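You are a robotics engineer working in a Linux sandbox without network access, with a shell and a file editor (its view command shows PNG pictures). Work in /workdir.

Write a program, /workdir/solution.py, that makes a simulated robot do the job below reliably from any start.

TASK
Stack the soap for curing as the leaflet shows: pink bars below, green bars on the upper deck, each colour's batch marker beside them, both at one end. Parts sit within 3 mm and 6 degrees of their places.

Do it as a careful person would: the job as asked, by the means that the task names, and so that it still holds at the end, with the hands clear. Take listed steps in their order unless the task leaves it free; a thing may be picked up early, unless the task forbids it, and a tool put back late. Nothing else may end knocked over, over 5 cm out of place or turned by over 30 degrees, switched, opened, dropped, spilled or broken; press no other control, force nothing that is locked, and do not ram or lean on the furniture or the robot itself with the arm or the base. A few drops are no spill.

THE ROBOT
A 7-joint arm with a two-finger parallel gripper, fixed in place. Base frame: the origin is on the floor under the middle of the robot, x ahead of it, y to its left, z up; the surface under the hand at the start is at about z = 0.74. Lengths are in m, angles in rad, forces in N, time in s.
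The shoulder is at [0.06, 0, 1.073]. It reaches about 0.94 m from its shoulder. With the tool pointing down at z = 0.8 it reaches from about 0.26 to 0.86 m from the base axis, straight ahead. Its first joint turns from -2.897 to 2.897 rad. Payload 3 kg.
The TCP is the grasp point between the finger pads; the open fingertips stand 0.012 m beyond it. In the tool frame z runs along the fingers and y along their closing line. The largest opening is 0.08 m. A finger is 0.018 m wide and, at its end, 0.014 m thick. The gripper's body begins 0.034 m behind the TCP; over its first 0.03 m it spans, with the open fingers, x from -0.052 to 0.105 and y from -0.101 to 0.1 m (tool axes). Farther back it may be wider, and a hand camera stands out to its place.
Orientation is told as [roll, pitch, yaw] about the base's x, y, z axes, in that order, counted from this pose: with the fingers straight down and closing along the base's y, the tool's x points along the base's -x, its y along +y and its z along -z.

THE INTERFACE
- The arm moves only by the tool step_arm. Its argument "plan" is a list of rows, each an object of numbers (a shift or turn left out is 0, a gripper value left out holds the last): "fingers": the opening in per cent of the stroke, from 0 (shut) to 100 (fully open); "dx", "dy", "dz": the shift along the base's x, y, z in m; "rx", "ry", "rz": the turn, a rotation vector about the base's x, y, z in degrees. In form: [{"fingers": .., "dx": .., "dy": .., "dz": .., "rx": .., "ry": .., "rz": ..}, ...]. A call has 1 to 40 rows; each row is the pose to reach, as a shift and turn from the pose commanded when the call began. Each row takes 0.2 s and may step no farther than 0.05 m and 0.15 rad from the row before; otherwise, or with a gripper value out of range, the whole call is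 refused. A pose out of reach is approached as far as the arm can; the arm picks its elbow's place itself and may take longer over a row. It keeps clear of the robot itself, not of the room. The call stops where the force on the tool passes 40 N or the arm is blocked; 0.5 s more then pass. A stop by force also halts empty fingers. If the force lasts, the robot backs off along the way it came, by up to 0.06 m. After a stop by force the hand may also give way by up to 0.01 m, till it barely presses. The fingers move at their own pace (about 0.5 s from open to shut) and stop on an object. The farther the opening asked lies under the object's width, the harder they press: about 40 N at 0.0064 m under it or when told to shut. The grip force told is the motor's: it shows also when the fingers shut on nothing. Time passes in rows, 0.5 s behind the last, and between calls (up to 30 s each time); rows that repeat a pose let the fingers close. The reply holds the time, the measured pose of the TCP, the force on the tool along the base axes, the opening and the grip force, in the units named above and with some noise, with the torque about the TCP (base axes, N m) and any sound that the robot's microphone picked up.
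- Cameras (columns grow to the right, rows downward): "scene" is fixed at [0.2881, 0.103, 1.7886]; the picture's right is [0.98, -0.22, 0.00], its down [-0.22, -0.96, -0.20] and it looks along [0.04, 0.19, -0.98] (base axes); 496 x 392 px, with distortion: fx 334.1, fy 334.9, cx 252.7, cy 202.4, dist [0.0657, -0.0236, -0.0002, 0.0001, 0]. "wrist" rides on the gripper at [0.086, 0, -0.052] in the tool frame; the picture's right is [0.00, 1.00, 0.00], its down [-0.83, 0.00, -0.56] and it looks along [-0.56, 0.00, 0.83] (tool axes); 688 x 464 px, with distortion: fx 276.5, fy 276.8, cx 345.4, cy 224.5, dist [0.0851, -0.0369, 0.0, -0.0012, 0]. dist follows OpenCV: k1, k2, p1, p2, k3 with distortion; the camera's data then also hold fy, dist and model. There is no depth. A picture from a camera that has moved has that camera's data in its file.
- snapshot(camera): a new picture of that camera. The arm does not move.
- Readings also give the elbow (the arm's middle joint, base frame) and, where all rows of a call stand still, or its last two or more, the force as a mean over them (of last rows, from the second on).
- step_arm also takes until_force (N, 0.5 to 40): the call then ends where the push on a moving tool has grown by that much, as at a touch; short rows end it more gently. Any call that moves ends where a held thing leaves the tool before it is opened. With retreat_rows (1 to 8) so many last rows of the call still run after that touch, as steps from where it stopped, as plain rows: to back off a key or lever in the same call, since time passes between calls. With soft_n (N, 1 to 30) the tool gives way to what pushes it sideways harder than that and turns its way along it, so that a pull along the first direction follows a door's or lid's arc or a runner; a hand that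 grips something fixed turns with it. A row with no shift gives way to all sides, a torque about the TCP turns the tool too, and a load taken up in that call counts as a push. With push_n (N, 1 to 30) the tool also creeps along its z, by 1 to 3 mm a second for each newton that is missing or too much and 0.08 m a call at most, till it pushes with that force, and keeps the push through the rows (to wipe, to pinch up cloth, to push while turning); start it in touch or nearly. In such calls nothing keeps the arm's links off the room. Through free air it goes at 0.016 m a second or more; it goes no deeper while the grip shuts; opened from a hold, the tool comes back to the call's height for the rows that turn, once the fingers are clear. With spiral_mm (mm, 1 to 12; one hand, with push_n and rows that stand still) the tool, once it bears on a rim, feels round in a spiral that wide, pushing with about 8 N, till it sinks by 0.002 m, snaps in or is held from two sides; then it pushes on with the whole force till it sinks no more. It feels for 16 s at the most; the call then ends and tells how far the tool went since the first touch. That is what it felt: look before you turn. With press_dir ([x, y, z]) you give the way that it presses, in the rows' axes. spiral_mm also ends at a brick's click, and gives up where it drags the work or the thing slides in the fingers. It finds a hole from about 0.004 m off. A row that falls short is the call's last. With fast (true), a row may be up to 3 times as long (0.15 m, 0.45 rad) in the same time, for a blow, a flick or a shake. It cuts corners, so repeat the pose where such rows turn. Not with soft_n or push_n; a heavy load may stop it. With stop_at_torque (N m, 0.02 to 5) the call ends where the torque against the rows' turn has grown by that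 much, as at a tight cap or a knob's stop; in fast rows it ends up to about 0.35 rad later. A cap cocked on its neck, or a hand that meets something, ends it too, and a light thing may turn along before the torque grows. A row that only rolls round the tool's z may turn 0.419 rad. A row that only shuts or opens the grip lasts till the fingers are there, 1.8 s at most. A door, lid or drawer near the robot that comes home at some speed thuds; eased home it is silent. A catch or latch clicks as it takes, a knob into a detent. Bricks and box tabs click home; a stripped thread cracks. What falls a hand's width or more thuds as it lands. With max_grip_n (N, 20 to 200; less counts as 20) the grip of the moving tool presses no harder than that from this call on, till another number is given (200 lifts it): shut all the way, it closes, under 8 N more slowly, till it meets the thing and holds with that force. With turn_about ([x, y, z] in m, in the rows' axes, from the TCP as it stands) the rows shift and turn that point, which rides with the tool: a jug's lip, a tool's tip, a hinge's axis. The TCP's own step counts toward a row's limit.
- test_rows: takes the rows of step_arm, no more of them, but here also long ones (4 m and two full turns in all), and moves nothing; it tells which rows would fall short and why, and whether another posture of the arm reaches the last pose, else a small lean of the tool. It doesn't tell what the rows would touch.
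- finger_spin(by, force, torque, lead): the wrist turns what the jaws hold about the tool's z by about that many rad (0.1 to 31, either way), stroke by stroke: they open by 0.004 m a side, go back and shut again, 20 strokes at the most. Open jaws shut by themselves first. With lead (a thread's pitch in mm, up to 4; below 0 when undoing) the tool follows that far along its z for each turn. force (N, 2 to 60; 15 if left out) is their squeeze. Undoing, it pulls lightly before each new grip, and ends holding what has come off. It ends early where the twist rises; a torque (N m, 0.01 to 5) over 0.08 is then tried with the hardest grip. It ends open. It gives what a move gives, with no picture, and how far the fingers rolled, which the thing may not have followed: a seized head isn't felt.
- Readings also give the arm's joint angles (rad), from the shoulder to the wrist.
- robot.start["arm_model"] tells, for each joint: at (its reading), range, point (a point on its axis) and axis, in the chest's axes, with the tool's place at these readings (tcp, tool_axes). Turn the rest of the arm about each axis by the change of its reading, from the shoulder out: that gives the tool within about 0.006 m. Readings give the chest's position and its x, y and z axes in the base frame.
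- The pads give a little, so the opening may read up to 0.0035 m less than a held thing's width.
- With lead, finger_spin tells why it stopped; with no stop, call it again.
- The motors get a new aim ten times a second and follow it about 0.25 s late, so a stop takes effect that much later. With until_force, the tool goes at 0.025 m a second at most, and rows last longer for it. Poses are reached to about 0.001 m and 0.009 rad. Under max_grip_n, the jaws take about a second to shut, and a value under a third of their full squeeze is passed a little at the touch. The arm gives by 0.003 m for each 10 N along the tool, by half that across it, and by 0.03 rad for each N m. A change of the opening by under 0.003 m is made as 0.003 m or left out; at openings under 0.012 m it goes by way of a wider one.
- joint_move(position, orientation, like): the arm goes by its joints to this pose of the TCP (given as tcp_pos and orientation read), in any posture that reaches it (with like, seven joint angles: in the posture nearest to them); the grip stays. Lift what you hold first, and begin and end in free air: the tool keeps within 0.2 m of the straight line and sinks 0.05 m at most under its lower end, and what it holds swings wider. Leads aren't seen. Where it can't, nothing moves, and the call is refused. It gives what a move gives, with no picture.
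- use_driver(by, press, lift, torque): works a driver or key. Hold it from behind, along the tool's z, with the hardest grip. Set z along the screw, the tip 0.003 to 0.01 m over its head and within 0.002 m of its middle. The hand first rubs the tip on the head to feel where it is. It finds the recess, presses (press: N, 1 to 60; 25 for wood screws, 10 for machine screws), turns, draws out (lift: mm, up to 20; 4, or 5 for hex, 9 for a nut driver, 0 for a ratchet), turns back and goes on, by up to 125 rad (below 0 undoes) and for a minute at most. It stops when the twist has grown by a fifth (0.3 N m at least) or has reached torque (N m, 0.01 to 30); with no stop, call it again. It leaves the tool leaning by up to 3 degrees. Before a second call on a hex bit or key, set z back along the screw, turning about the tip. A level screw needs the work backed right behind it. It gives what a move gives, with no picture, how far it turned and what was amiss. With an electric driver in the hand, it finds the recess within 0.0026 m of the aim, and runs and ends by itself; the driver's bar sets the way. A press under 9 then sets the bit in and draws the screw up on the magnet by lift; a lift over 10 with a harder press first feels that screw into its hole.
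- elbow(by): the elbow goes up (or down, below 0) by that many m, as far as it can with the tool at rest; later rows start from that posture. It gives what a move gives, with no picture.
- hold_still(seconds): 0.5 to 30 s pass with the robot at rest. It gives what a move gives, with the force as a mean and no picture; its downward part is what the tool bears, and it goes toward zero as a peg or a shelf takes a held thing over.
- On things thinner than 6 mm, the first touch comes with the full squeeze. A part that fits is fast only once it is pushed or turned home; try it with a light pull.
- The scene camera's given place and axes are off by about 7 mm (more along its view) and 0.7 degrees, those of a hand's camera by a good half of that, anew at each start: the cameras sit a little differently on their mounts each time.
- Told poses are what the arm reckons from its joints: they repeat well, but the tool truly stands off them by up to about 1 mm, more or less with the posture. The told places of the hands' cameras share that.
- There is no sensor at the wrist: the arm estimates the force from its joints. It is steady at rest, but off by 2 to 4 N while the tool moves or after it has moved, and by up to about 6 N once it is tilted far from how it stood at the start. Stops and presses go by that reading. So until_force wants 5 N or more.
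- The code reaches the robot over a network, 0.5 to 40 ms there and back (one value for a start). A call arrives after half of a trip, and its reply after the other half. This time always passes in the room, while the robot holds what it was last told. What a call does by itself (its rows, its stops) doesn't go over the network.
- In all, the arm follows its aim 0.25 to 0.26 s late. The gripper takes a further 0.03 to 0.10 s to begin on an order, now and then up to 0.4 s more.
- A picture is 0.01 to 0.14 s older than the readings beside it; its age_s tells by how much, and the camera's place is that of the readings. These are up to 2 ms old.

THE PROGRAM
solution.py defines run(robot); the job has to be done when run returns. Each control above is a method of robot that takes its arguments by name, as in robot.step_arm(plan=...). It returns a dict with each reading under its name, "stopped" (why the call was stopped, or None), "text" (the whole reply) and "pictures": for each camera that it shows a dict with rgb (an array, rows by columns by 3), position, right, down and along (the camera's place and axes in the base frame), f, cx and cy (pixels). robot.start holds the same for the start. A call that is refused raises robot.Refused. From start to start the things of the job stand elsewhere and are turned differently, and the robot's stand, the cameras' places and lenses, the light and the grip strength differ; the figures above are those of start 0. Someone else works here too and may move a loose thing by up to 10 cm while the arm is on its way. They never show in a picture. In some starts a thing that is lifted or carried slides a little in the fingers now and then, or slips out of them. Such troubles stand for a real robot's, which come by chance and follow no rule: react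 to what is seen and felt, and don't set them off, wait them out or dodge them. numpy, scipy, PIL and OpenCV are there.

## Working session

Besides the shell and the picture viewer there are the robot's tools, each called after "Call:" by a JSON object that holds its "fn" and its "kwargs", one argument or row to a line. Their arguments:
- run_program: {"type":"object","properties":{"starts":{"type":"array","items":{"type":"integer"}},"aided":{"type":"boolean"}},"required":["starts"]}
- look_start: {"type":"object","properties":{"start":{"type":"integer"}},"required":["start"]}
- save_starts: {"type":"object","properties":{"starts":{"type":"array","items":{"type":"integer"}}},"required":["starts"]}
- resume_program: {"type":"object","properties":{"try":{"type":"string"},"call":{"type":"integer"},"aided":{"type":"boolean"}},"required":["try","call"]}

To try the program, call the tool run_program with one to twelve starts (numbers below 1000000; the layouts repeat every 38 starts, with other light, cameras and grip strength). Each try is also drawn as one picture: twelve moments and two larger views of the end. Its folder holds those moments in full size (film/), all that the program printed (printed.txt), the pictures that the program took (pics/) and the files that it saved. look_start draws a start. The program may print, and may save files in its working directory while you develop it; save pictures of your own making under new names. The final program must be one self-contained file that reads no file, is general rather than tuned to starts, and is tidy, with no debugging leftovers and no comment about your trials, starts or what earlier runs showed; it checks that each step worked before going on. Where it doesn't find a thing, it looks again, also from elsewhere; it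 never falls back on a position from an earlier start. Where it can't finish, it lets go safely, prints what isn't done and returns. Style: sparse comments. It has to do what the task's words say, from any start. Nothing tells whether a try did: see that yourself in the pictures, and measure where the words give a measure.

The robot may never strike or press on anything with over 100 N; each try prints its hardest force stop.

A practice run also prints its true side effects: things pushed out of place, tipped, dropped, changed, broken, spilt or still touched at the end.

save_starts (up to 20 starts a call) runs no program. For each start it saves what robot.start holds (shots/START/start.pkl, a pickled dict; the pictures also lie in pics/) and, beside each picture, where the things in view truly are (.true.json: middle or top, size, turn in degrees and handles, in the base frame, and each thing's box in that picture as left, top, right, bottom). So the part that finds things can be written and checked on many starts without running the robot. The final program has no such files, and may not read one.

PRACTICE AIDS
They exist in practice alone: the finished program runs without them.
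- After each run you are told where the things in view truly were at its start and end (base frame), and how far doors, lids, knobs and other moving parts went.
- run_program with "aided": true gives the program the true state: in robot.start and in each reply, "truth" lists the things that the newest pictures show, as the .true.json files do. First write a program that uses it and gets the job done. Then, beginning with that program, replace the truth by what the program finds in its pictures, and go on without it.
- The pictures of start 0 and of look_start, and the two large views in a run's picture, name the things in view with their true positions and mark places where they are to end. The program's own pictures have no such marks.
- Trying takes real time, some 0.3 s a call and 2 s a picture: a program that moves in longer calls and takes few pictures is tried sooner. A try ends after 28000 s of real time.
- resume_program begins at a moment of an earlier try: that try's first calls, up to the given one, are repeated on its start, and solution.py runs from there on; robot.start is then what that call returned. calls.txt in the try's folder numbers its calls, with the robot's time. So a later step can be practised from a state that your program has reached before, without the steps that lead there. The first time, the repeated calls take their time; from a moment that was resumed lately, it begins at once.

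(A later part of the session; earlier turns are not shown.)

```bash
cd /workdir; cat src/f_job.py src/dev.py
```

```text
# ---------------------------------------------------------------- the job

PARTS = ([("bar", "pink"), ("bar", "green")] * 6 + [("marker", "pink"), ("marker", "green")]
         + [("post", "brown")] * 4 + [("holder", "wood")] * 2 + [("base", "wood"), ("deck", "wood")])
# A spot to look at (from the middle of the base's foot), the way to face in degrees, and the camera's height over it.
TABLE_VIEWS = [((-0.17, -0.13, 0), 90, 0.34), ((-0.31, -0.06, 0), 70, 0.34), ((-0.30, 0.11, 0), 90, 0.34),
               ((-0.02, -0.06, 0), 15, 0.27), ((0.02, -0.08, 0), 175, 0.27),
               ((0.30, 0.11, 0), 90, 0.34), ((0.31, -0.06, 0), 110, 0.34), ((0.17, -0.13, 0), 90, 0.34)]
STACK_VIEWS = [((0.08, -0.02, 0.14), 90, 0.22), ((-0.08, -0.02, 0.14), 90, 0.22)]
SNUG = (0.0002, 0.0002, 0.0002, 0.002, 0.002, 0.002)
PROBES = 0.0025 * np.array([(0, 0), (0, 0), (1, 0), (-1, 0), (0, 1), (0, -1), (2, 0), (-2, 0)])
NUDGES = [(x, y, 0, 0, 0, 0) for x, y in ((0, 0), (0.003, 0), (-0.003, 0), (0, 0.003), (0, -0.003))]


class Job:
    def __init__(self, robot):
        self.robot, self.arm = robot, Arm(robot)
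        self.kinematics = self.arm.kinematics
        picture = robot.start["pictures"]["wrist"]
        self.cast, self.fix = colour_cast(picture), np.eye(4)
        self.first = View(picture, self.cast, tool=self.arm.T, opening=self.arm.width)
        self.mount = inv(self.arm.T) @ self.first.told
        self.things, self.planner = [], None
        self.held = self.grasp = self.in_hand = None
        self.moves, self.alarms, self.redone = 0, Counter(), Counter()

    # -- looking

    def look(self):
        if self.held:
            self.held.T = self.arm.T @ self.in_hand
        return View(self.robot.snapshot(camera="wrist")["pictures"]["wrist"], self.cast, self.fix, self.arm.T, self.arm.width)

    def others(self, *things):
        return [t for t in self.things if t not in things]

    def viewpoint(self, spot, yaw, height, pitch):
        """The tool pose at which the hand camera has a spot in the middle of its picture."""
        R = turn(z=yaw) @ turn(y=pitch) @ DOWN
        camera = R @ self.mount
        return shift(*(spot + camera[:3, 2] * height / camera[2, 2] - camera[:3, 3])) @ R

    def find_table(self):
        """Finds the racks, the leaflet and the table from high above."""
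        picture = self.robot.start["pictures"]["scene"]
        scene = View(picture, colour_cast(picture))
        centre = table_centre([scene, self.first])
        self.arm.move(at_height(self.arm.T, max(1.13, self.arm.T[2, 3])))
        for swing in (0, 0.25, -0.25, 0.6, -0.6):
            ahead = self.arm.T[:3, 3] if centre is None else centre
            yaw = self.kinematics.bearing(shift(*ahead)) + swing
            away = turn(z=yaw)[:3, 0]
            far = np.clip(norm((ahead - self.kinematics.shoulder)[:2]), 0.5, 0.7)
            spot = np.append((self.kinematics.shoulder + far * away)[:2], TABLE)
            self.arm.move(self.viewpoint(spot, yaw, 0.5, 12 * DEG), rest=1)
            view = self.look()
            racks = find_racks(view, spot, away)
            leaflet = racks and find_leaflet([view, scene], racks[0])
            if leaflet:
                self.things += [*racks, leaflet]
                self.planner = Planner(self.things, Table([view, scene], leaflet), self.kinematics)
                return view
        raise Failure("the rack and the leaflet aren't in sight")

    def tour(self, stations, swing=0):
        """Pictures from the stations, turned round their spots by `swing` degrees."""
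        base, views = self.planner.base.T @ shift(z=-BASE_HEIGHT), []
        space = self.planner.space(self.things, self.held)
        for spot, yaw, height in stations:
            for rise, pitch in itertools.product((0, 0.06, 0.12), (12, 0, -12, -24)):
                T = self.viewpoint(apply(base, spot), heading(base) + (yaw + swing) * DEG, height + rise, pitch * DEG)
                if space.reaches(T) and space.gaps(T, hand_boxes(0.08)).min() > 0.02 and (rows := self.route(T, 0.08)):
                    self.follow(rows, 0.08)
                    views.append(self.look())
                    if self.held:
                        views[-1].hide(self.held)
                    break
        return views

    def first_survey(self):
        views, racks = [self.find_table()], self.things[:2]
        for swing in (0, 25, -25):
            views += self.tour(TABLE_VIEWS, swing)
            fix = calibrate(views, racks)
            if fix is not None:
                self.fix = fix
                leaflet = self.things[2]
                leaflet.T = (find_leaflet(views, racks[0]) or leaflet).T
                self.planner.table = Table(views, leaflet)
                return self.take_stock(views) or self.survey()
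        raise Failure("the holes of the rack can't be made out")

    def survey(self):
        for swing in (0, 25, -25):
            if self.take_stock(self.tour(TABLE_VIEWS + STACK_VIEWS * self.planner.deck.done, swing)):
                return
        raise Failure("can't find the " + ", ".join(str(Thing(*sort, None)) for sort in self.lost()))

    def lost(self):
        return list((Counter(PARTS) - Counter(t.sort for t in self.things)).elements())

    def take_stock(self, views):
        """Brings the known things up to date and searches for the rest. Returns whether all are known."""
        for thing in self.others(self.held):
            if thing.kind != "leaflet" and not self.covered(thing):
                trial, others = thing.at(thing.T), self.others(thing, self.held)
                support = fit(trial, views, others, ON_TABLE)
                fill, seen = filling(trial, views, others)
                log("stock", thing, sup=support, fill=fill, seen=seen, moved=apart(trial.T, thing.T))
                distance, angle = apart(trial.T, thing.T)
                settled = thing.place or any(t.place and t.place.support is thing for t in self.things)
                if seen > 0.6 and (fill < 0.4 or not settled and not sure(thing, support)):
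                    self.things.remove(thing)
                elif support > 0.5 and (distance > 0.005 or angle > 6 * DEG and thing.kind != "post") or not settled and thing is not self.planner.base:
                    thing.T, thing.place = trial.T, None
                    self.settle(thing)
        for thing in search(views, self.lost(), self.others(self.held), self.planner.table):
            if thing.kind in ("base", "deck"):
                self.find_again(thing)
            else:
                self.things.append(thing)
        return not self.lost()

    def find_again(self, found):
        rack = getattr(self.planner, found.kind)
        turned = found.T @ turn(z=np.pi)
        rack.T, rack.place = min(found.T, turned, key=lambda T: apart(T, rack.T)[1]), None
        self.things.insert(0, rack)
        self.settle(rack)

    def covered(self, thing):
        return self.planner.deck.done and thing.done and thing.colour in ("pink", "brown")

    def check(self, view, spot):
        """Makes sure that the things round a spot are where they are thought to be, and no others."""
        if self.alarms[self.moves] >= 2:
            return
        for thing in self.others(self.held):
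            if thing.kind != "leaflet" and not self.covered(thing) and norm(thing.centre - spot) < 0.15 + thing.shape.radius:
                fill, seen = filling(thing, [view], self.others(thing))
                if seen > 0.4 and fill < 0.25:
                    self.alarms[self.moves] += 1
                    raise Setback(f"the {thing} isn't where it was")
        if stray_area(view, self.things, spot) > 2.5e-4:
            self.alarms[self.moves] += 1
            raise Setback("something new is in the way")

    def locate(self, thing, view, margin):
        """Measures a thing's pose anew and takes it over if it fits better by the margin; what stands on it moves along."""
        same, moved, others = thing.at(thing.T), thing.at(thing.T), self.others(thing)
        kept = fit(same, [view], others, SNUG, (0.002, 0.001))
        best = refit(moved, [view], others, ON_TABLE, NUDGES)
        log("locate", thing, kept=kept, best=best, moved=apart(moved.T, thing.T))
        if max(kept, best) < 0.3:
            raise Setback(f"the {thing} isn't where it was")
        if best > kept + margin:
            thing.T = moved.T
            self.settle(thing)

    def settle(self, support):
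        for thing in self.things:
            if thing.place and thing.place.support is support:
                thing.T = support.T @ thing.pose
                self.settle(thing)

    def watch_load(self):
        view = self.look()
        self.held.T = find_slide(self.held, view, self.others(self.held))
        self.in_hand = inv(view.tool) @ self.held.T
        return view

    # -- moving

    def route(self, T, opening):
        space = self.planner.space(self.things, self.held)
        if self.held:
            return space.route(self.arm.aim, T, self.arm.width, (self.held.shape, self.in_hand))
        return space.route(self.arm.aim, T, max(opening, self.arm.width))

    def follow(self, rows, opening=None, **options):
        stopped = self.arm.follow(rows, None if self.held else opening, **options)
        self.mind_load()
        if stopped:
            raise Setback(f"the arm stopped: {stopped}")

    def mind_load(self):
        if self.held and (self.arm.width < 0.006 or "left the tool" in (self.arm.reply["stopped"] or "")):
            thing, self.held = self.held, None
            self.things.remove(thing)
            raise Setback(f"the {thing} slipped out")

    def travel(self, T, opening=None):
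        rows = self.route(T, opening)
        if rows:
            self.follow(rows, opening)
        distance, angle = apart(self.arm.T, T)
        if distance > 0.004 or angle > 0.04:
            self.planner.barred.append(T)
            raise Setback("the arm doesn't get there")

    def rise(self, height):
        self.follow(self.kinematics.between(self.arm.aim, shift(z=height) @ self.arm.aim, 0.015))

    def pick(self, move):
        thing, grasp = move.thing, move.grasp
        planned = thing.T @ grasp.before
        opening = self.planner.space(self.things, thing).rate(planned, grasp.span, thing)[1]
        self.travel(at_height(planned, max(planned[2, 3] + 0.05, TABLE + 0.095)), opening)
        view = self.look()
        self.check(view, thing.centre)
        self.locate(thing, view, -0.05)
        T = thing.T @ grasp.before
        if apart(T, planned)[0] > 0.003 and not self.planner.space(self.things, thing).allows(move):
            raise Setback(f"the {thing} has shifted")
        if self.arm.move(at_height(T, self.arm.aim[2, 3] - 0.005), T, rest=1, until_force=10):
            self.rise(0.06)
            raise Setback(f"the hand met something on its way down to the {thing}")
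        self.arm.grip(0)
        off = inv(self.arm.T) @ T
        log("grip", thing, width=1000 * self.arm.width, off=1000 * off[:3, 3], r=rotvec(off) / DEG)
        if abs(self.arm.width - grasp.width) > 0.004:
            self.arm.grip(opening)
            self.rise(0.06)
            raise Setback(f"the grip on the {thing} failed")
        self.held, self.grasp, thing.place = thing, grasp, None
        self.in_hand = shift(off[0, 3], 0, off[2, 3]) @ inv(grasp.after)
        self.rise(0.02)

    def lower(self, move, offset):
        """Lowers the held thing till it touches, giving way sideways in a hole. Returns how far it is from its seat."""
        depth = move.place.depth
        T = shift(*apply(turn(z=heading(self.arm.aim)), (*offset, 0))) @ move.goal @ inv(self.in_hand)
        above, lowest = shift(z=depth + 0.005) @ T, min(T[2, 3], (move.goal @ self.grasp.after)[2, 3]) - 0.004
        self.follow(self.kinematics.between(self.arm.aim, above, 0.01) + [above])
        off = inv(T) @ self.arm.T
        for force in (8, 12, 12):
            touched = self.arm.move(at_height(T, lowest), until_force=force)
            self.mind_load()
            short = self.arm.T[2, 3] - T[2, 3]
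            log("down", move.thing, off=1000 * off[:3, 3], r=rotvec(off) / DEG, touched=bool(touched), short=1000 * short, f=self.arm.reply["force"])
            if not 0.002 < short < depth - 0.002:
                break
            T = shift(*np.clip(2e-4 * np.array(self.arm.reply["force"][:2]), -0.002, 0.002)) @ at_height(self.arm.T, T[2, 3])
        if abs(short) > 0.002:
            self.watch_load()
        return (self.arm.T @ self.in_hand)[2, 3] - move.goal[2, 3]

    def put(self, move):
        thing, place = move.thing, move.place
        self.travel(shift(z=place.depth + 0.03) @ move.goal @ inv(self.in_hand))
        view = self.watch_load()
        self.check(view, place.point)
        if place.depth and thing.kind != "deck":
            self.locate(place.support, view, 0.08)
        space = self.planner.space(self.things, thing)
        opening = space.rate(move.goal @ inv(self.in_hand), self.grasp.width, thing.at(move.goal))[1]
        if opening is None:
            raise Setback(f"there is no room for putting down the {thing}")
        for offset in PROBES if place.depth else PROBES[:2]:
            if self.lower(move, offset) < 0.0045:
                break
            self.rise(0.006)
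        else:
            self.rise(0.02)
            raise Setback(f"the {thing} doesn't go in")
        self.arm.grip(opening)
        thing.T, thing.place, thing.pose, self.held = move.goal, place, move.pose, None
        self.moves += 1
        self.rise(0.05)
        self.inspect(thing)

    def inspect(self, thing):
        """Looks at a thing that was just put down; if it is off its place, it will be taken up again."""
        view, found = self.look(), thing.at(thing.T)
        support = fit(found, [view], self.others(thing), ON_TABLE)
        distance, angle = apart(found.T, thing.T)
        log("put", thing, sup=support, d=1000 * (inv(thing.T) @ found.T)[:3, 3], r=rotvec(inv(thing.T) @ found.T) / DEG)
        if support < 0.3:
            raise Setback(f"the {thing} doesn't stand as it should")
        crooked = distance > 0.0027 and thing.kind == "bar" or angle > 3.5 * DEG and thing.kind == "marker"
        if not thing.done or crooked and self.redone[thing] < 2:
            self.redone[thing] += thing.done
            thing.T, thing.place = found.T, None

    def holding(self):
        return self.held and self.grasp._replace(after=inv(self.in_hand))

    def put_aside(self):
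        self.put(self.planner.aside(self.held, self.holding()))

    def recover(self):
        self.rise(max(0.01, TABLE + 0.13 - self.arm.T[2, 3]))
        if self.held is self.planner.deck:
            self.put_aside()
        self.survey()

    def let_go(self):
        """Puts down what the hand holds, on a spare place or else right below."""
        try:
            if self.held:
                self.put_aside()
        except (Failure, Setback):
            if self.held:
                self.arm.move(at_height(self.arm.aim, TABLE + 0.013), until_force=8)
                self.arm.grip(self.arm.width + 0.006)
                self.arm.move(shift(z=0.08) @ self.arm.aim)

    def work(self):
        self.first_survey()
        setbacks, unsure = Counter(), False
        while self.moves < 70 and setbacks[self.moves] < 6:
            try:
                if unsure:
                    self.recover()
                    unsure = False
                if not any(self.planner.missing()):
                    for view in self.tour(STACK_VIEWS):
                        self.check(view, self.planner.deck.centre)
                    return
                move = self.planner.next_move(self.held, self.holding())
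                log("MOVE", move.thing, cost=move.cost, to=move.place.wants or getattr(move.place.support, "kind", "table"))
                if not self.held:
                    self.pick(move)
                self.put(move)
            except Setback as setback:
                print(f"{setback}; looking again")
                setbacks[self.moves] += 1
                unsure = True
        raise Failure("too many setbacks")


def run(robot):
    job = Job(robot)
    try:
        job.work()
        print("The stack is complete.")
    except (Failure, Setback) as failure:
        job.let_go()
        print(f"Not finished: {failure}.")


# ---- development wrapper
import pickle as _pk, time as _tm
_LINES = []
DROP = {}
def _fmt(v):
    if isinstance(v, (float, np.floating)): return '%.2f' % v
    if isinstance(v, tuple) and len(v) == 2 and isinstance(v[0], float): return '%.1fmm/%.1f°' % (1000 * v[0], v[1] / DEG)
    if isinstance(v, (list, np.ndarray)): return '(' + ' '.join('%.1f' % x for x in v) + ')'
    return str(v)
def log(tag, thing, **kw):
    _LINES.append('[%d] %s %s ' % (len(_REC.log) - 1, tag, thing) + ' '.join(k + '=' + _fmt(v) for k, v in kw.items()))
_print = print
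def print(*a):
    _LINES.append('[%d] ** ' % (len(_REC.log) - 1) + ' '.join(map(str, a))); _print(_LINES[-1][:200])
class _Rec:
    def __init__(s, robot):
        s._r = robot; s.start = robot.start; s.Refused = robot.Refused; s.log = [('start', {}, s._slim(robot.start))]; s.job = None
    def _slim(s, r):
        r = dict(r); r['pictures'] = {k: {a: (cv2.imencode('.png', b)[1] if a == 'rgb' else b) for a, b in p.items()} for k, p in r.get('pictures', {}).items()}
        return r
    def _drop(s, kw):
        j, plan = s.job, kw['plan']
        if 'rng' not in s.__dict__: s.rng = np.random.default_rng(int(1e4 * abs(s.start['pictures']['wrist']['f'])))
        if not j.held or len(plan) < 6 or 'until_force' in kw or s.rng.random() > DROP.get(j.held.kind, 0): return None
        k = s.rng.integers(1, len(plan) - 1); rows = [dict(r) for r in plan[:k + 2]]
        for r in rows[k:]: r['fingers'] = min(100, (j.arm.width + 0.004) / 0.0008)
        r = s._r.step_arm(plan=rows); print('DROP', j.held, 'row', k, 'of', len(plan), np.round(r['tcp_pos'], 3))
        s._r.hold_still(seconds=0.5)
        r = s._r.step_arm(plan=[{'fingers': 0}]); r['stopped'] = 'the held thing left the tool' if r['width'] < 0.005 else 'dev'
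        return r
    def __getattr__(s, name):
        def call(**kw):
            r = s._drop(kw) if name == 'step_arm' and DROP else None
            r = r or getattr(s._r, name)(**kw); s.log.append((name, kw, s._slim(r))); j = s.job
            if name == 'snapshot' and j:
                s.log[-1][2]['state'] = dict(things=[(t.kind, t.colour, t.T.copy(), t.done) for t in j.things], moves=j.moves, held=j.things.index(j.held) if j.held else None,
                                             fix=j.fix, cast=j.cast, table=j.planner.table.T if j.planner else None)
            if r.get('stopped') and 'as much as was asked' not in r['stopped']: print('STOP', r['stopped'])
            for k in r:
                if 'sound' in k or 'hear' in k: _LINES.append('[%d] SOUND %s' % (len(s.log) - 1, r[k]))
            return r
        return call
_init = Job.__init__
def _new_init(self, robot):
    _init(self, robot); robot.job = self
Job.__init__ = _new_init
_run = run
def run(robot):
    global _REC
    _REC = rec = _Rec(robot); t0 = _tm.time()
    try: _run(rec)
    finally:
        _pk.dump(rec.log, open('log.pkl', 'wb')); open('log.txt', 'w').write('\n'.join(_LINES) + '\n')
        _print('%d calls, %d pictures, %.0f s, cpu %.0f s' % (len(rec.log), sum(e[0] == 'snapshot' for e in rec.log), _tm.time() - t0, _tm.process_time()))
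```

```bash
cd /workdir; cat src/b_find.py src/b_fit.py src/b_detect.py
```

```text
# ---------------------------------------------------------------- finding the racks

def table_centre(views):
    for view in views:
        v, u = np.nonzero(cv2.erode((view.like["blue"] * view.free > 0.8).astype(np.uint8), np.ones((3, 3))))
        if len(u) > 500:
            points = view.on_level(np.c_[u, v], TABLE)
            points = points[norm(points[:, :2]) < 1.15]
            if len(points) > 500:
                return np.mean(np.percentile(points, [5, 95], axis=0), 0)
    return None


def best_matches(image, grid, template, half, yaws, count, apart):
    """Best places (score, x, y, yaw) of a pattern, given as a function of x and y, in a level map."""
    cell = grid[0, 1, 0] - grid[0, 0, 0]
    patch = level_grid((0, 0), half, 0, cell)
    scores = np.array([cv2.filter2D(image, -1, template(*apply(turn(z=-yaw), patch).transpose(2, 0, 1)[:2]).astype(np.float32),
                                    borderType=cv2.BORDER_CONSTANT) for yaw in yaws])
    best, which, found = scores.max(0), scores.argmax(0), []
    for _ in range(count):
        i = np.unravel_index(best.argmax(), best.shape)
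        found.append((best[i], *grid[i][:2], yaws[which[i]]))
        best[norm(grid - grid[i]) < apart] = -1
    return found


def rack_pattern(x, y):
    inside = (abs(x) < 0.172) & (abs(y) < 0.055)
    slot = abs(x[..., None] - SLOTS).min(-1) < 0.0135
    gaps = slot & ((abs(y) < 0.015) | (abs(abs(y) - 0.04) < 0.005))
    wood = inside & ~(slot & (abs(y) < 0.047) & (abs(abs(y) - 0.025) > 0.006))
    around = (abs(x) < 0.19) & (abs(y) < 0.073) & ((abs(x) > 0.177) | (abs(y) > 0.061))
    return wood / wood.sum() - 0.6 * gaps / gaps.sum() - 0.4 * around / around.sum()


def find_racks(view, centre, away):
    """The base and the deck on the table, with y pointing roughly along `away`, or None."""
    grid = level_grid(centre, 0.45, TABLE + 0.02, 0.003)
    uv = view.project(grid)
    lit = view.like["wood"] * ramp(view.rgb[..., 0].astype(np.float32), 35, 70)
    found = best_matches(sample(lit, uv), grid, rack_pattern, 0.205, np.arange(0, 180, 2) * DEG, 2, 0.105)
    if found[1][0] < 0.3:
        return None
    poses, blue = [], []
    for _, x, y, yaw in found:
        T = shift(x, y, TABLE) @ turn(z=yaw)
        poses.append(T if T[:2, 1] @ away[:2] > 0 else T @ turn(z=np.pi))
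        gaps = np.array([(s + a, b, 0.004) for s in SLOTS for a in (-0.008, 0, 0.008) for b in np.arange(-0.012, 0.013, 0.004)])
        blue.append(sample(view.like["blue"], view.project(apply(T, gaps))).mean())
    k = int(np.argmin(blue))
    return Thing("base", "wood", poses[k] @ shift(z=BASE_HEIGHT)), Thing("deck", "wood", poses[1 - k] @ shift(z=DECK_HEIGHT))


def find_hole(view, point, reach):
    """The pixel of a dark round hole near a point on a level face, or None."""
    sight = view.eye - point
    grid = level_grid(point, reach + 0.008, point[2], 0.0004)
    uv = view.project(grid)
    if sight[2] < 0.45 * norm(sight) or sample(view.free, uv)[::8, ::8].mean() < 0.9:
        return None
    red = sample(view.rgb, uv, cv2.INTER_CUBIC)[..., 0]
    closed = cv2.morphologyEx(red, cv2.MORPH_CLOSE, cv2.getStructuringElement(cv2.MORPH_ELLIPSE, (37, 37)))
    _, _, stats, centres = cv2.connectedComponentsWithStats((red < 0.57 * closed - 2).astype(np.uint8))
    for (left, top, w, h, area), middle in zip(stats[1:], centres[1:]):
        offset = (middle - len(grid) // 2) * 0.0004
        whole = min(left, top) > 0 and max(left + w, top + h) < len(grid)
        if whole and 380 < area < 800 and abs(w - h) < 5 and 0.7 < area / (w * h) < 0.88 and norm(offset) < reach:
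            return view.project(point + np.append(offset, 0))
    return None


def calibrate(views, racks):
    """Fits the hand camera's mounting error and the racks' poses to their holes. Returns the error as a pose."""
    starts = [r.T for r in racks]

    def use(x):
        for view in views:
            view.T = view.told @ step(x[:6])
        for r, T, d in zip(racks, starts, x[6:].reshape(-1, 3)):
            r.T = T @ shift(d[0], d[1]) @ turn(z=d[2])
        return np.vstack([apply(r.T, HOLES) for r in racks])

    def errors(x):
        holes = use(x)
        return np.concatenate([view.project(holes[k]) - uv for view, k, uv in seen] + [x[:3] / 0.01, x[3:6] / 0.02])

    x = np.zeros(6 + 3 * len(racks))
    for reach in (0.016, 0.007, 0.004):
        holes = use(x)
        seen = [(view, k, uv) for view in views for k, hole in enumerate(holes)
                for uv in [find_hole(view, hole, reach)] if uv is not None]
        if len(seen) < 16:
            return None
        x = least_squares(errors, x, loss="cauchy" if reach < 0.01 else "soft_l1", f_scale=0.5, x_scale=0.001).x
    return step(x[:6]) if np.median(abs(errors(x))) < 0.5 else None


# ---------------------------------------------------------------- fitting shapes to pictures

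def seen_edges(view, thing, others):
    """A thing's visible edge points: places, pixels, inward normals there, how squarely each shows, silhouette flags."""
    points, along, inward, rim = thing.shape.outline(apply(inv(thing.T), view.eye))
    keep = view.sees(apply(thing.T, points), [thing, *others])
    points, along, inward, rim = points[keep], along[keep], inward[keep], rim[keep]
    uv, ahead, inside = (view.project(apply(thing.T, points + d)) for d in (0, 1e-4 * along, 1e-3 * inward))
    length = norm(ahead - uv) + 1e-9
    normal = (ahead - uv)[:, ::-1] * (1, -1) / length[:, None]
    normal *= np.where(((inside - uv) * normal).sum(1) < 0, -1, 1)[:, None]
    return points, uv, normal, length * norm(apply(thing.T, points) - view.eye) / (1e-4 * view.f[0]), rim


def edge_matches(view, thing, others, reach):
    """Pairs a thing's visible edge points with colour edges: points, normals, matched pixels, weights, silhouette flags."""
    points, uv, normal, square, rim = seen_edges(view, thing, others)
    if len(points) < 6:
        return None
    if not len(thing.shape.holes):
        rim = rim & np.isinf(thing.entry(view.eye, view.rays(uv - 1.5 * normal)))
    pixels = np.maximum(1.2, reach * view.f[0] / norm(apply(thing.T, points) - view.eye))[:, None]
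    s = np.arange(-np.ceil(pixels.max()) - 2.5, np.ceil(pixels.max()) + 2.6, 0.5)
    line = uv[:, None] + s[:, None] * normal[:, None]
    colour, like, free = sample(view.smooth, line, cv2.INTER_CUBIC), view.likeness(thing, line), sample(view.frame, line)
    change = norm(colour[:, 2:] - colour[:, :-2])
    here, before, after = change[:, 3:-3], change[:, 2:-4], change[:, 4:-2]
    inner, outer, s = like[:, 8:], like[:, :-8], s[4:-4]
    fits = np.where(rim[:, None], (0.1 + inner) * (1 - 0.6 * outer), 0.4 * np.minimum(inner, outer))
    strength = np.minimum(here / (colour[:, 4:-4].mean(-1) + 25), 0.45) * fits * (here >= before) * (here > after)
    strength *= (abs(s) <= pixels + 0.3) * (free[:, 4:-4] > 0.99)
    rows = np.arange(len(uv))
    best = rows, (strength * np.exp(-0.7 * (s / pixels) ** 2)).argmax(1)
    offset = s[best[1]] + 0.25 * np.clip((after[best] - before[best]) / (2 * here[best] - before[best] - after[best] + 1e-6), -1, 1)
    weight = ramp(strength[best], 0.01, 0.12) * ramp(square, 0.2, 0.5)
    return points, normal, uv + offset[:, None] * normal, weight, rim & (square > 0.4)


def fit(thing, views, others, freedom, reaches=(0.004, 0.002, 0.001), frame=None, telling=None):
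    """Moves a thing onto its edges in the pictures and returns the share of its outline that meets an edge.

    `freedom` tells how far it may plausibly shift and turn along the axes of `frame` (default: level, at its middle).
    With `telling`, one of these axes, the edges that tell the shift along it count most.
    """
    frame = shift(*thing.centre) if frame is None else frame
    local, freedom = inv(frame) @ thing.T, np.array(freedom, float)
    axes = np.diag(freedom)[freedom > 0]
    x = np.zeros(len(axes))

    def errors(x):
        T = frame @ step(x @ axes) @ local
        return np.concatenate([((view.project(apply(T, m[0])) - m[2]) * m[1]).sum(1) for view, m in matches])

    for reach in reaches:
        matches = [(view, m) for view in views for m in [edge_matches(view, thing, others, reach)] if m]
        if not matches:
            return 0.0
        weight, rim = (np.concatenate([m[k] for _, m in matches]) for k in (3, 4))
        pixel = np.concatenate([np.full(len(m[0]), norm(thing.centre - view.eye) / view.f[0]) for view, m in matches])
        now = errors(x)
        J = np.array([(errors(x + d) - now) / 1e-3 for d in 1e-3 * np.eye(len(x))]).reshape(len(x), len(now)).T
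        start, left = x, now
        for width in (0.6, 0.4, 0.25, 0.25):
            w = 0.25 * weight / (1 + (left / np.maximum(0.5, width * reach / pixel)) ** 2) ** 2
            x = start - np.linalg.solve(J.T @ (w[:, None] * J) + np.eye(len(x)), J.T @ (w * now) + start)
            left = now + J @ (x - start)
        thing.T = frame @ step(x @ axes) @ local
    met = ramp(weight, 0, 0.5) * (abs(left) < np.maximum(0.9, 0.0006 / pixel))
    share = rim * (1 if telling is None else 0.1 + (J[:, telling] * pixel / freedom[telling]) ** 2 * 3)
    return met @ share / (share.sum() + 5)


def refit(thing, views, others, freedom, offsets, frame=None):
    """Like `fit`, but from several offsets along the axes of `frame`, keeping the best."""
    frame = shift(*thing.centre) if frame is None else frame
    tries = [thing.at(frame @ step(d) @ inv(frame) @ thing.T) for d in offsets]
    supports = [fit(t, views, others, freedom, frame=frame) for t in tries]
    k = int(np.argmax(supports))
    thing.T = tries[k].T
    return supports[k]


def contrast(thing, view, others, way):
    """How much more of its colour shows just inside a thing's outline than just outside, above all across a direction."""
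    points, uv, normal, _, rim = seen_edges(view, thing, others)
    if len(points) < 6:
        return 0.0
    rate = ((view.project(apply(thing.T, points) + 1e-3 * way) - uv) * normal).sum(1)
    inner, outer = (uv[:, None] + s * np.array([3, 5, 7])[:, None] * normal[:, None] for s in (1, -1))
    weight = rim * (0.1 + abs(rate)) * np.isinf(thing.entry(view.eye, view.rays(outer[:, 0])))
    weight *= sample(view.free if thing.kind == "post" else view.frame, outer).min(1)
    return (view.likeness(thing, inner) - view.likeness(thing, outer)).mean(1) @ weight / (weight.sum() + 1)


def find_slide(thing, view, others):
    """The pose to which a held thing has slid, mostly downward. Changes too small or too unsure to tell are left out."""
    down = -view.tool[2, :3]
    frame = view.tool @ turn(y=np.arctan2(down[0], down[2]))
    slender = thing.kind == "post"
    freedom = (0.001, 0.0007, 0.01, 0.005, 0.005 if slender else 0.03, 0.05 if thing.kind == "marker" else 0.003)

    def attempt(offset):
        trial = thing.at(frame @ step(offset) @ inv(frame) @ thing.T)
        support = fit(trial, [view], others, freedom, frame=frame, telling=2) + contrast(trial, view, others, frame[:3, 2])
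        change = inv(frame) @ trial.T @ inv(thing.T) @ frame
        d = np.r_[change[:3, 3], rotvec(change)]
        oddness = (15 * abs(d[0]) + 0.6 * abs(d[4]) + 30 * max(0, -d[2] - 0.002)) * (1 + slender)
        return support / 2 - min(0.25, oddness), support / 2, d

    tries = [attempt((0, 0, z, 0, 0, 0)) for z in np.arange(0, 0.04 if slender else 0.026, 0.002)]
    for _ in range(4):
        best = max(tries, key=lambda t: t[0])
        tries += [attempt(best[2] + (s * x, 0, s * z, 0, s * a, 0)) for s in (-1, 1)
                  for x, z, a in ((0.003, 0, 0), (0, 0.002, 0), (0, 0, 0.08), (0, 0, 0.2))]
        if max(t[0] for t in tries) < best[0] + 0.01:
            break
    score, support, d = max(tries, key=lambda t: t[0])
    log("load", thing, first=tries[0][1], sup=support, d=1000 * d[:3], r=d[3:] / DEG)
    across = abs(d[0]) > 0.002 or abs(d[4]) > 2 * DEG
    d = d * (across, 0, abs(d[2]) > 0.0022, 0, across, abs(d[5]) > DEG)
    return frame @ step(d) @ inv(frame) @ thing.T if support > 0.5 or score > tries[0][0] + 0.2 else thing.T


def filling(thing, views, others):
    """How much of a thing shows its colour where it should, and how much of it is in view (1 for a whole view)."""
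    points = apply(thing.T, thing.shape.body)
    values = [view.likeness(thing, view.project(points[view.sees(points, others, thing.entry(view.eye, points - view.eye))]))
              for view in views]
    values = np.concatenate(values)
    return values.sum() / max(len(values), 1), len(values) / len(points)


ON_TABLE = (0.01, 0.01, 0, 0, 0, 0.2)
LOOSE = (0.01, 0.01, 0.01, 0.2, 0.2, 0.2)


# ---------------------------------------------------------------- finding the other things

# Resting poses on the table, the handiest first, each with the height at which it is looked for.
RESTS = {
    "bar": [(shift(), 0.064), (shift(0, 0.033, 0.044) @ turn(x=90 * DEG), 0.088), (shift(-0.033, 0, 0.013) @ turn(y=90 * DEG), 0.026)],
    "marker": [(shift(), 0.051), (shift(-0.025, 0, 0.0105) @ turn(y=95 * DEG), 0.0125)],
    "post": [(shift(z=0.003), 0.095), (shift(-0.06, 0, 0.009) @ turn(y=90 * DEG), 0.010)],
    "holder": [(shift(), HOLDER_HEIGHT)],
    "base": [(shift(z=BASE_HEIGHT), BASE_HEIGHT)],
    "deck": [(shift(z=DECK_HEIGHT), DECK_HEIGHT)],
}


def level_map(views, probe, grid, known):
    """How well the views agree that each point of a level grid has the probe's colour, known things left aside."""
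    total, count = np.zeros(grid.shape[:2]), np.zeros(grid.shape[:2])
    for view in views:
        free = view.free.copy()
        for thing in known:
            for solid in thing.shape.solids:
                corners = apply(thing.T, solid.corners)
                if corners[:, 2].max() > grid[0, 0, 2] - 0.004:
                    view.paint(free, np.c_[corners[:, :2], np.maximum(corners[:, 2], grid[0, 0, 2])], 0)
        uv = view.project(grid)
        sight = view.eye - grid
        weight = sample(free, uv) * ramp(sight[..., 2] / norm(sight), 0.25, 0.5)
        total += weight * view.likeness(probe, uv)
        count += weight
    return total / (count + 0.05)


def candidates(views, kind, colour, rest, table, known, count):
    T, level = rest
    probe = Thing(kind, colour, T)
    grid = level_grid(table.T[:2, 3], 0.5, TABLE + level, 0.002)
    image = ramp(level_map(views, probe, grid, known), 0.3, 0.9).astype(np.float32)

    def pattern(x, y):
        gap = probe.distance(np.c_[x.ravel(), y.ravel(), np.full(x.size, level - 0.003)]).reshape(x.shape)
        inside = gap < 0
        distance = cv2.distanceTransform((~inside).astype(np.uint8), cv2.DIST_L2, 3) * 0.002
        ring = (distance > 0.003) & (distance < 0.011)
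        return inside / inside.sum() - 0.8 * ring / ring.sum()

    upright = T[2, 2] > 0.9
    yaws = np.arange(0, 1 if kind == "post" and upright else 360 if kind == "marker" and not upright else 180, 5) * DEG
    reach = 0.025 if kind == "post" and upright else probe.shape.radius + 0.012
    return [(score, probe.at(shift(x, y, TABLE) @ turn(z=yaw) @ T))
            for score, x, y, yaw in best_matches(image * table.holds(grid, -0.04), grid, pattern, reach, yaws, count, 0.02)
            if score > 0.25 and table.holds((x, y, TABLE), -0.01)]


def find_leaflet(views, base):
    def pattern(x, y):
        sheet = (abs(x) < 0.208) & (abs(y - 0.012) < 0.008)
        before = (abs(x) < 0.208) & (abs(y + 0.010) < 0.006)
        beside = (abs(abs(x) - 0.228) < 0.010) & (abs(y - 0.012) < 0.012)
        return sheet / sheet.sum() - 0.5 * before / before.sum() - 0.5 * beside / beside.sum()

    leaflet = Thing("leaflet", "white", np.eye(4))
    grid = level_grid(apply(base.T, (0, 0.12, 0)), 0.36, TABLE, 0.003)
    image = level_map(views, leaflet, grid, []).astype(np.float32)
    (score, x, y, yaw), = best_matches(image, grid, pattern, 0.25, heading(base.T) + np.arange(-40, 41) * DEG, 1, 0)
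    leaflet.T = shift(x, y, TABLE) @ turn(z=yaw)
    return leaflet if score > 0.45 else None


class Table:
    """The blue top, with y pointing the leaflet's way."""

    half = np.array([0.394, 0.309])

    def __init__(self, views, leaflet):
        def pattern(x, y):
            edge = np.maximum(abs(x) - self.half[0], abs(y) - self.half[1])
            return -np.sign(edge) * (abs(edge) < 0.02)

        grid = level_grid(leaflet.T[:2, 3], 0.65, TABLE, 0.005)
        image = level_map(views, Thing("holder", "blue", np.eye(4)), grid, []).astype(np.float32)
        (_, x, y, yaw), = best_matches(image, grid, pattern, 0.48, heading(leaflet.T) + np.arange(-12, 13) * DEG, 1, 0)
        self.T = shift(x, y, TABLE) @ turn(z=yaw)

    def holds(self, points, margin=0.0):
        return (abs(apply(inv(self.T), points)[..., :2]) < self.half - margin).all(-1)


def unexplained(view, probe, known):
    """+1 where the probe's colour shows and no known thing accounts for it, -1 where the probe can't be, else 0."""
    alike, tall = 1 - view.free, np.zeros_like(view.free)
    for thing in known:
        for solid in thing.shape.solids:
            corners = apply(thing.T, solid.swollen)
            if thing.colour in (probe.colour, "white") or (thing.colour, probe.colour) == ("brown", "wood"):
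                view.paint(alike, corners, 1)
            elif corners[:, 2].max() > TABLE + 0.04:
                view.paint(tall, corners, 1)
    own = ramp(view.like[probe.colour], 0.3, 0.8) * (1 - alike)
    if len(probe.shape.holes):
        own = cv2.morphologyEx(own, cv2.MORPH_CLOSE, cv2.getStructuringElement(cv2.MORPH_ELLIPSE, (41, 41)))
    other = ramp(view.likeness(probe, np.indices(own.shape)[::-1].transpose(1, 2, 0)), 0.5, 0.1) * (1 - alike) * (1 - tall)
    return (own - other * (1 - own)).astype(np.float32)


def fit_block(half, point, eyes, rays, depths, weights):
    """The pose near a point of a block that meets as many rays of positive weight, and as few others, as can be."""
    rng, count = np.random.default_rng(0), 900
    R, t = Rotation.random(count, rng).as_matrix(), point + rng.normal(0, 0.3 * norm(half), (count, 3))
    for scale in 0.72 ** np.arange(12):
        t[:, 2] = np.maximum(t[:, 2], TABLE + abs(R[:, 2]) @ half)
        start = ((eyes @ R) - (t[:, None] @ R)).astype(np.float32)
        rate = 1 / ((rays @ R).astype(np.float32) + 1e-9)
        middle, span = -start * rate, half.astype(np.float32) * abs(rate)
        first = (middle - span).max(-1)
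        score = (first < np.minimum((middle + span).min(-1), depths)) @ weights
        best = np.argsort(-score)[:int(6 + 50 * scale)]
        parents = np.resize(best, count if scale > 0.3 else count // 2)
        noise = scale * rng.normal(0, 1, (len(parents), 6)) * (np.arange(len(parents)) >= len(best))[:, None]
        R, t = R[parents] @ Rotation.from_rotvec(0.3 * noise[:, 3:]).as_matrix(), t[parents] + 0.008 * noise[:, :3]
    T = shift(*t[0])
    T[:3, :3] = R[0]
    return T


def tumbled(views, probe, known, table):
    """Possible poses of a thing that lies askew or on top of others."""
    maps = [unexplained(view, probe, known) for view in views]
    grid = np.vstack([level_grid(table.T[:2, 3], 0.5, TABLE + z, 0.007) for z in np.arange(0.008, 0.22, 0.01)])
    votes = sum(sample(cv2.blur(image, (5, 5)), view.project(grid)) for view, image in zip(views, maps)) * table.holds(grid, -0.02)
    box = np.c_[probe.shape.low, probe.shape.high] if probe.kind != "marker" else probe.shape.boxes[0]
    half = (box[:, 1] - box[:, 0]) / 2
    for _ in range(4):
        point = grid[np.unravel_index(votes.argmax(), votes.shape)]
        near = norm(grid - point) < norm(half)
        if votes.max() < 1.2:
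            break
        point = np.average(grid[near], 0, ramp(votes[near], 0.6 * votes.max(), votes.max()))
        votes[near] = 0
        eyes, rays, weights = [], [], []
        for view, image in zip(views, maps):
            disc = level_grid((0, 0), 1, 0, 0.1).reshape(-1, 3)
            uv = view.project(point + (1.2 * norm(half) + 0.015) * disc[norm(disc) < 1] @ view.T[:3, :3].T)
            weight = sample(image, uv)
            if (weight > 0.5).sum() > 2:
                rays.append(view.rays(uv[weight != 0]))
                weights.append(weight[weight != 0])
                eyes.append(np.tile(view.eye, (len(rays[-1]), 1)))
        if len(rays) < 2:
            continue
        depths = np.concatenate([np.min([t.entry(eye[0], r) for t in known], 0) for eye, r in zip(eyes, rays)])
        T = fit_block(half, point, np.vstack(eyes), np.vstack(rays), depths + 0.002, np.concatenate(weights))
        for flip in (np.eye(4), turn(x=np.pi)):
            thing = probe.at(T @ flip @ shift(*-box.mean(1)))
            fit(thing, views, known, LOOSE, (0.008, 0.004))
            along = np.eye(6)[half.argmax()] * (0.003 + 0.03 * half.max())
            refit(thing, views, known, LOOSE, [k * along for k in (0, -1, 1)], thing.T @ shift(*thing.shape.centre))
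            if thing.kind == "post":
                thing.T = thing.T @ turn(z=np.arctan2(thing.T[2, 1], thing.T[2, 0]) + np.pi)
            yield thing


def sure(thing, support):
    return support > (0.67 if len(thing.shape.holes) else 0.5)


def search(views, wanted, known, table):
    """Looks for things, given as a list of (kind, colour), besides the known ones. Returns those found."""
    wanted, found = list(wanted), []
    for attempt in range(4):
        offers = sorted((offer for kind, colour in set(wanted) for rest in RESTS[kind][:3 if attempt else 1]
                         for offer in candidates(views, kind, colour, rest, table, known + found, wanted.count((kind, colour)) + 2)),
                        key=lambda offer: -offer[0])
        likely, rated = [], []
        for score, thing in offers:
            if score > 0.5 and not any(thing.overlaps(t) for t in known + found + likely):
                likely.append(thing)
        if attempt > 1:
            offers += [(0, thing) for sort in set(wanted) for thing in tumbled(views, Thing(*sort, None), known + found, table)]
        for _, thing in offers:
            if not any(thing.overlaps(t) for t in known + found):
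                others = known + found + [t for t in likely if t is not thing and not t.overlaps(thing)]
                support, (fill, seen) = fit(thing, views, others, ON_TABLE), filling(thing, views, others)
                if attempt:
                    log("offer", thing, at=1000 * thing.centre, z=thing.T[2, :3], sup=support, fill=fill, seen=seen)
                passable = attempt > 1 and support > (0.3 if thing.kind == "bar" else 0.45)
                if (sure(thing, support) or passable) and fill > 0.45 and seen > 0.6:
                    rated.append((support * fill, thing))
        for _, thing in sorted(rated, key=lambda r: -r[0]):
            if thing.sort in wanted and not any(thing.overlaps(t) for t in known + found):
                wanted.remove(thing.sort)
                found.append(thing)
        if not wanted:
            break
    return found


def stray_area(view, things, spot, reach=0.2):
    """How much pink or green that belongs to no known thing shows round a spot."""
    area = 0.0
    for colour in ("pink", "green"):
        known = 1 - view.free
        for thing in things:
            if thing.colour in (colour, "white"):
                for solid in thing.shape.solids:
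                    view.paint(known, apply(thing.T, solid.swollen), 1)
        v, u = np.nonzero(cv2.erode(((view.like[colour] > 0.7) & (known == 0) & (view.smooth.max(-1) > 50)).astype(np.uint8), np.ones((5, 5))))
        if len(u):
            points = view.on_level(np.c_[u, v], max(spot[2], TABLE + 0.03))
            area += ((norm(points - view.eye) / view.f[0]) ** 2)[norm(points - spot) < reach].sum()
    return area
```

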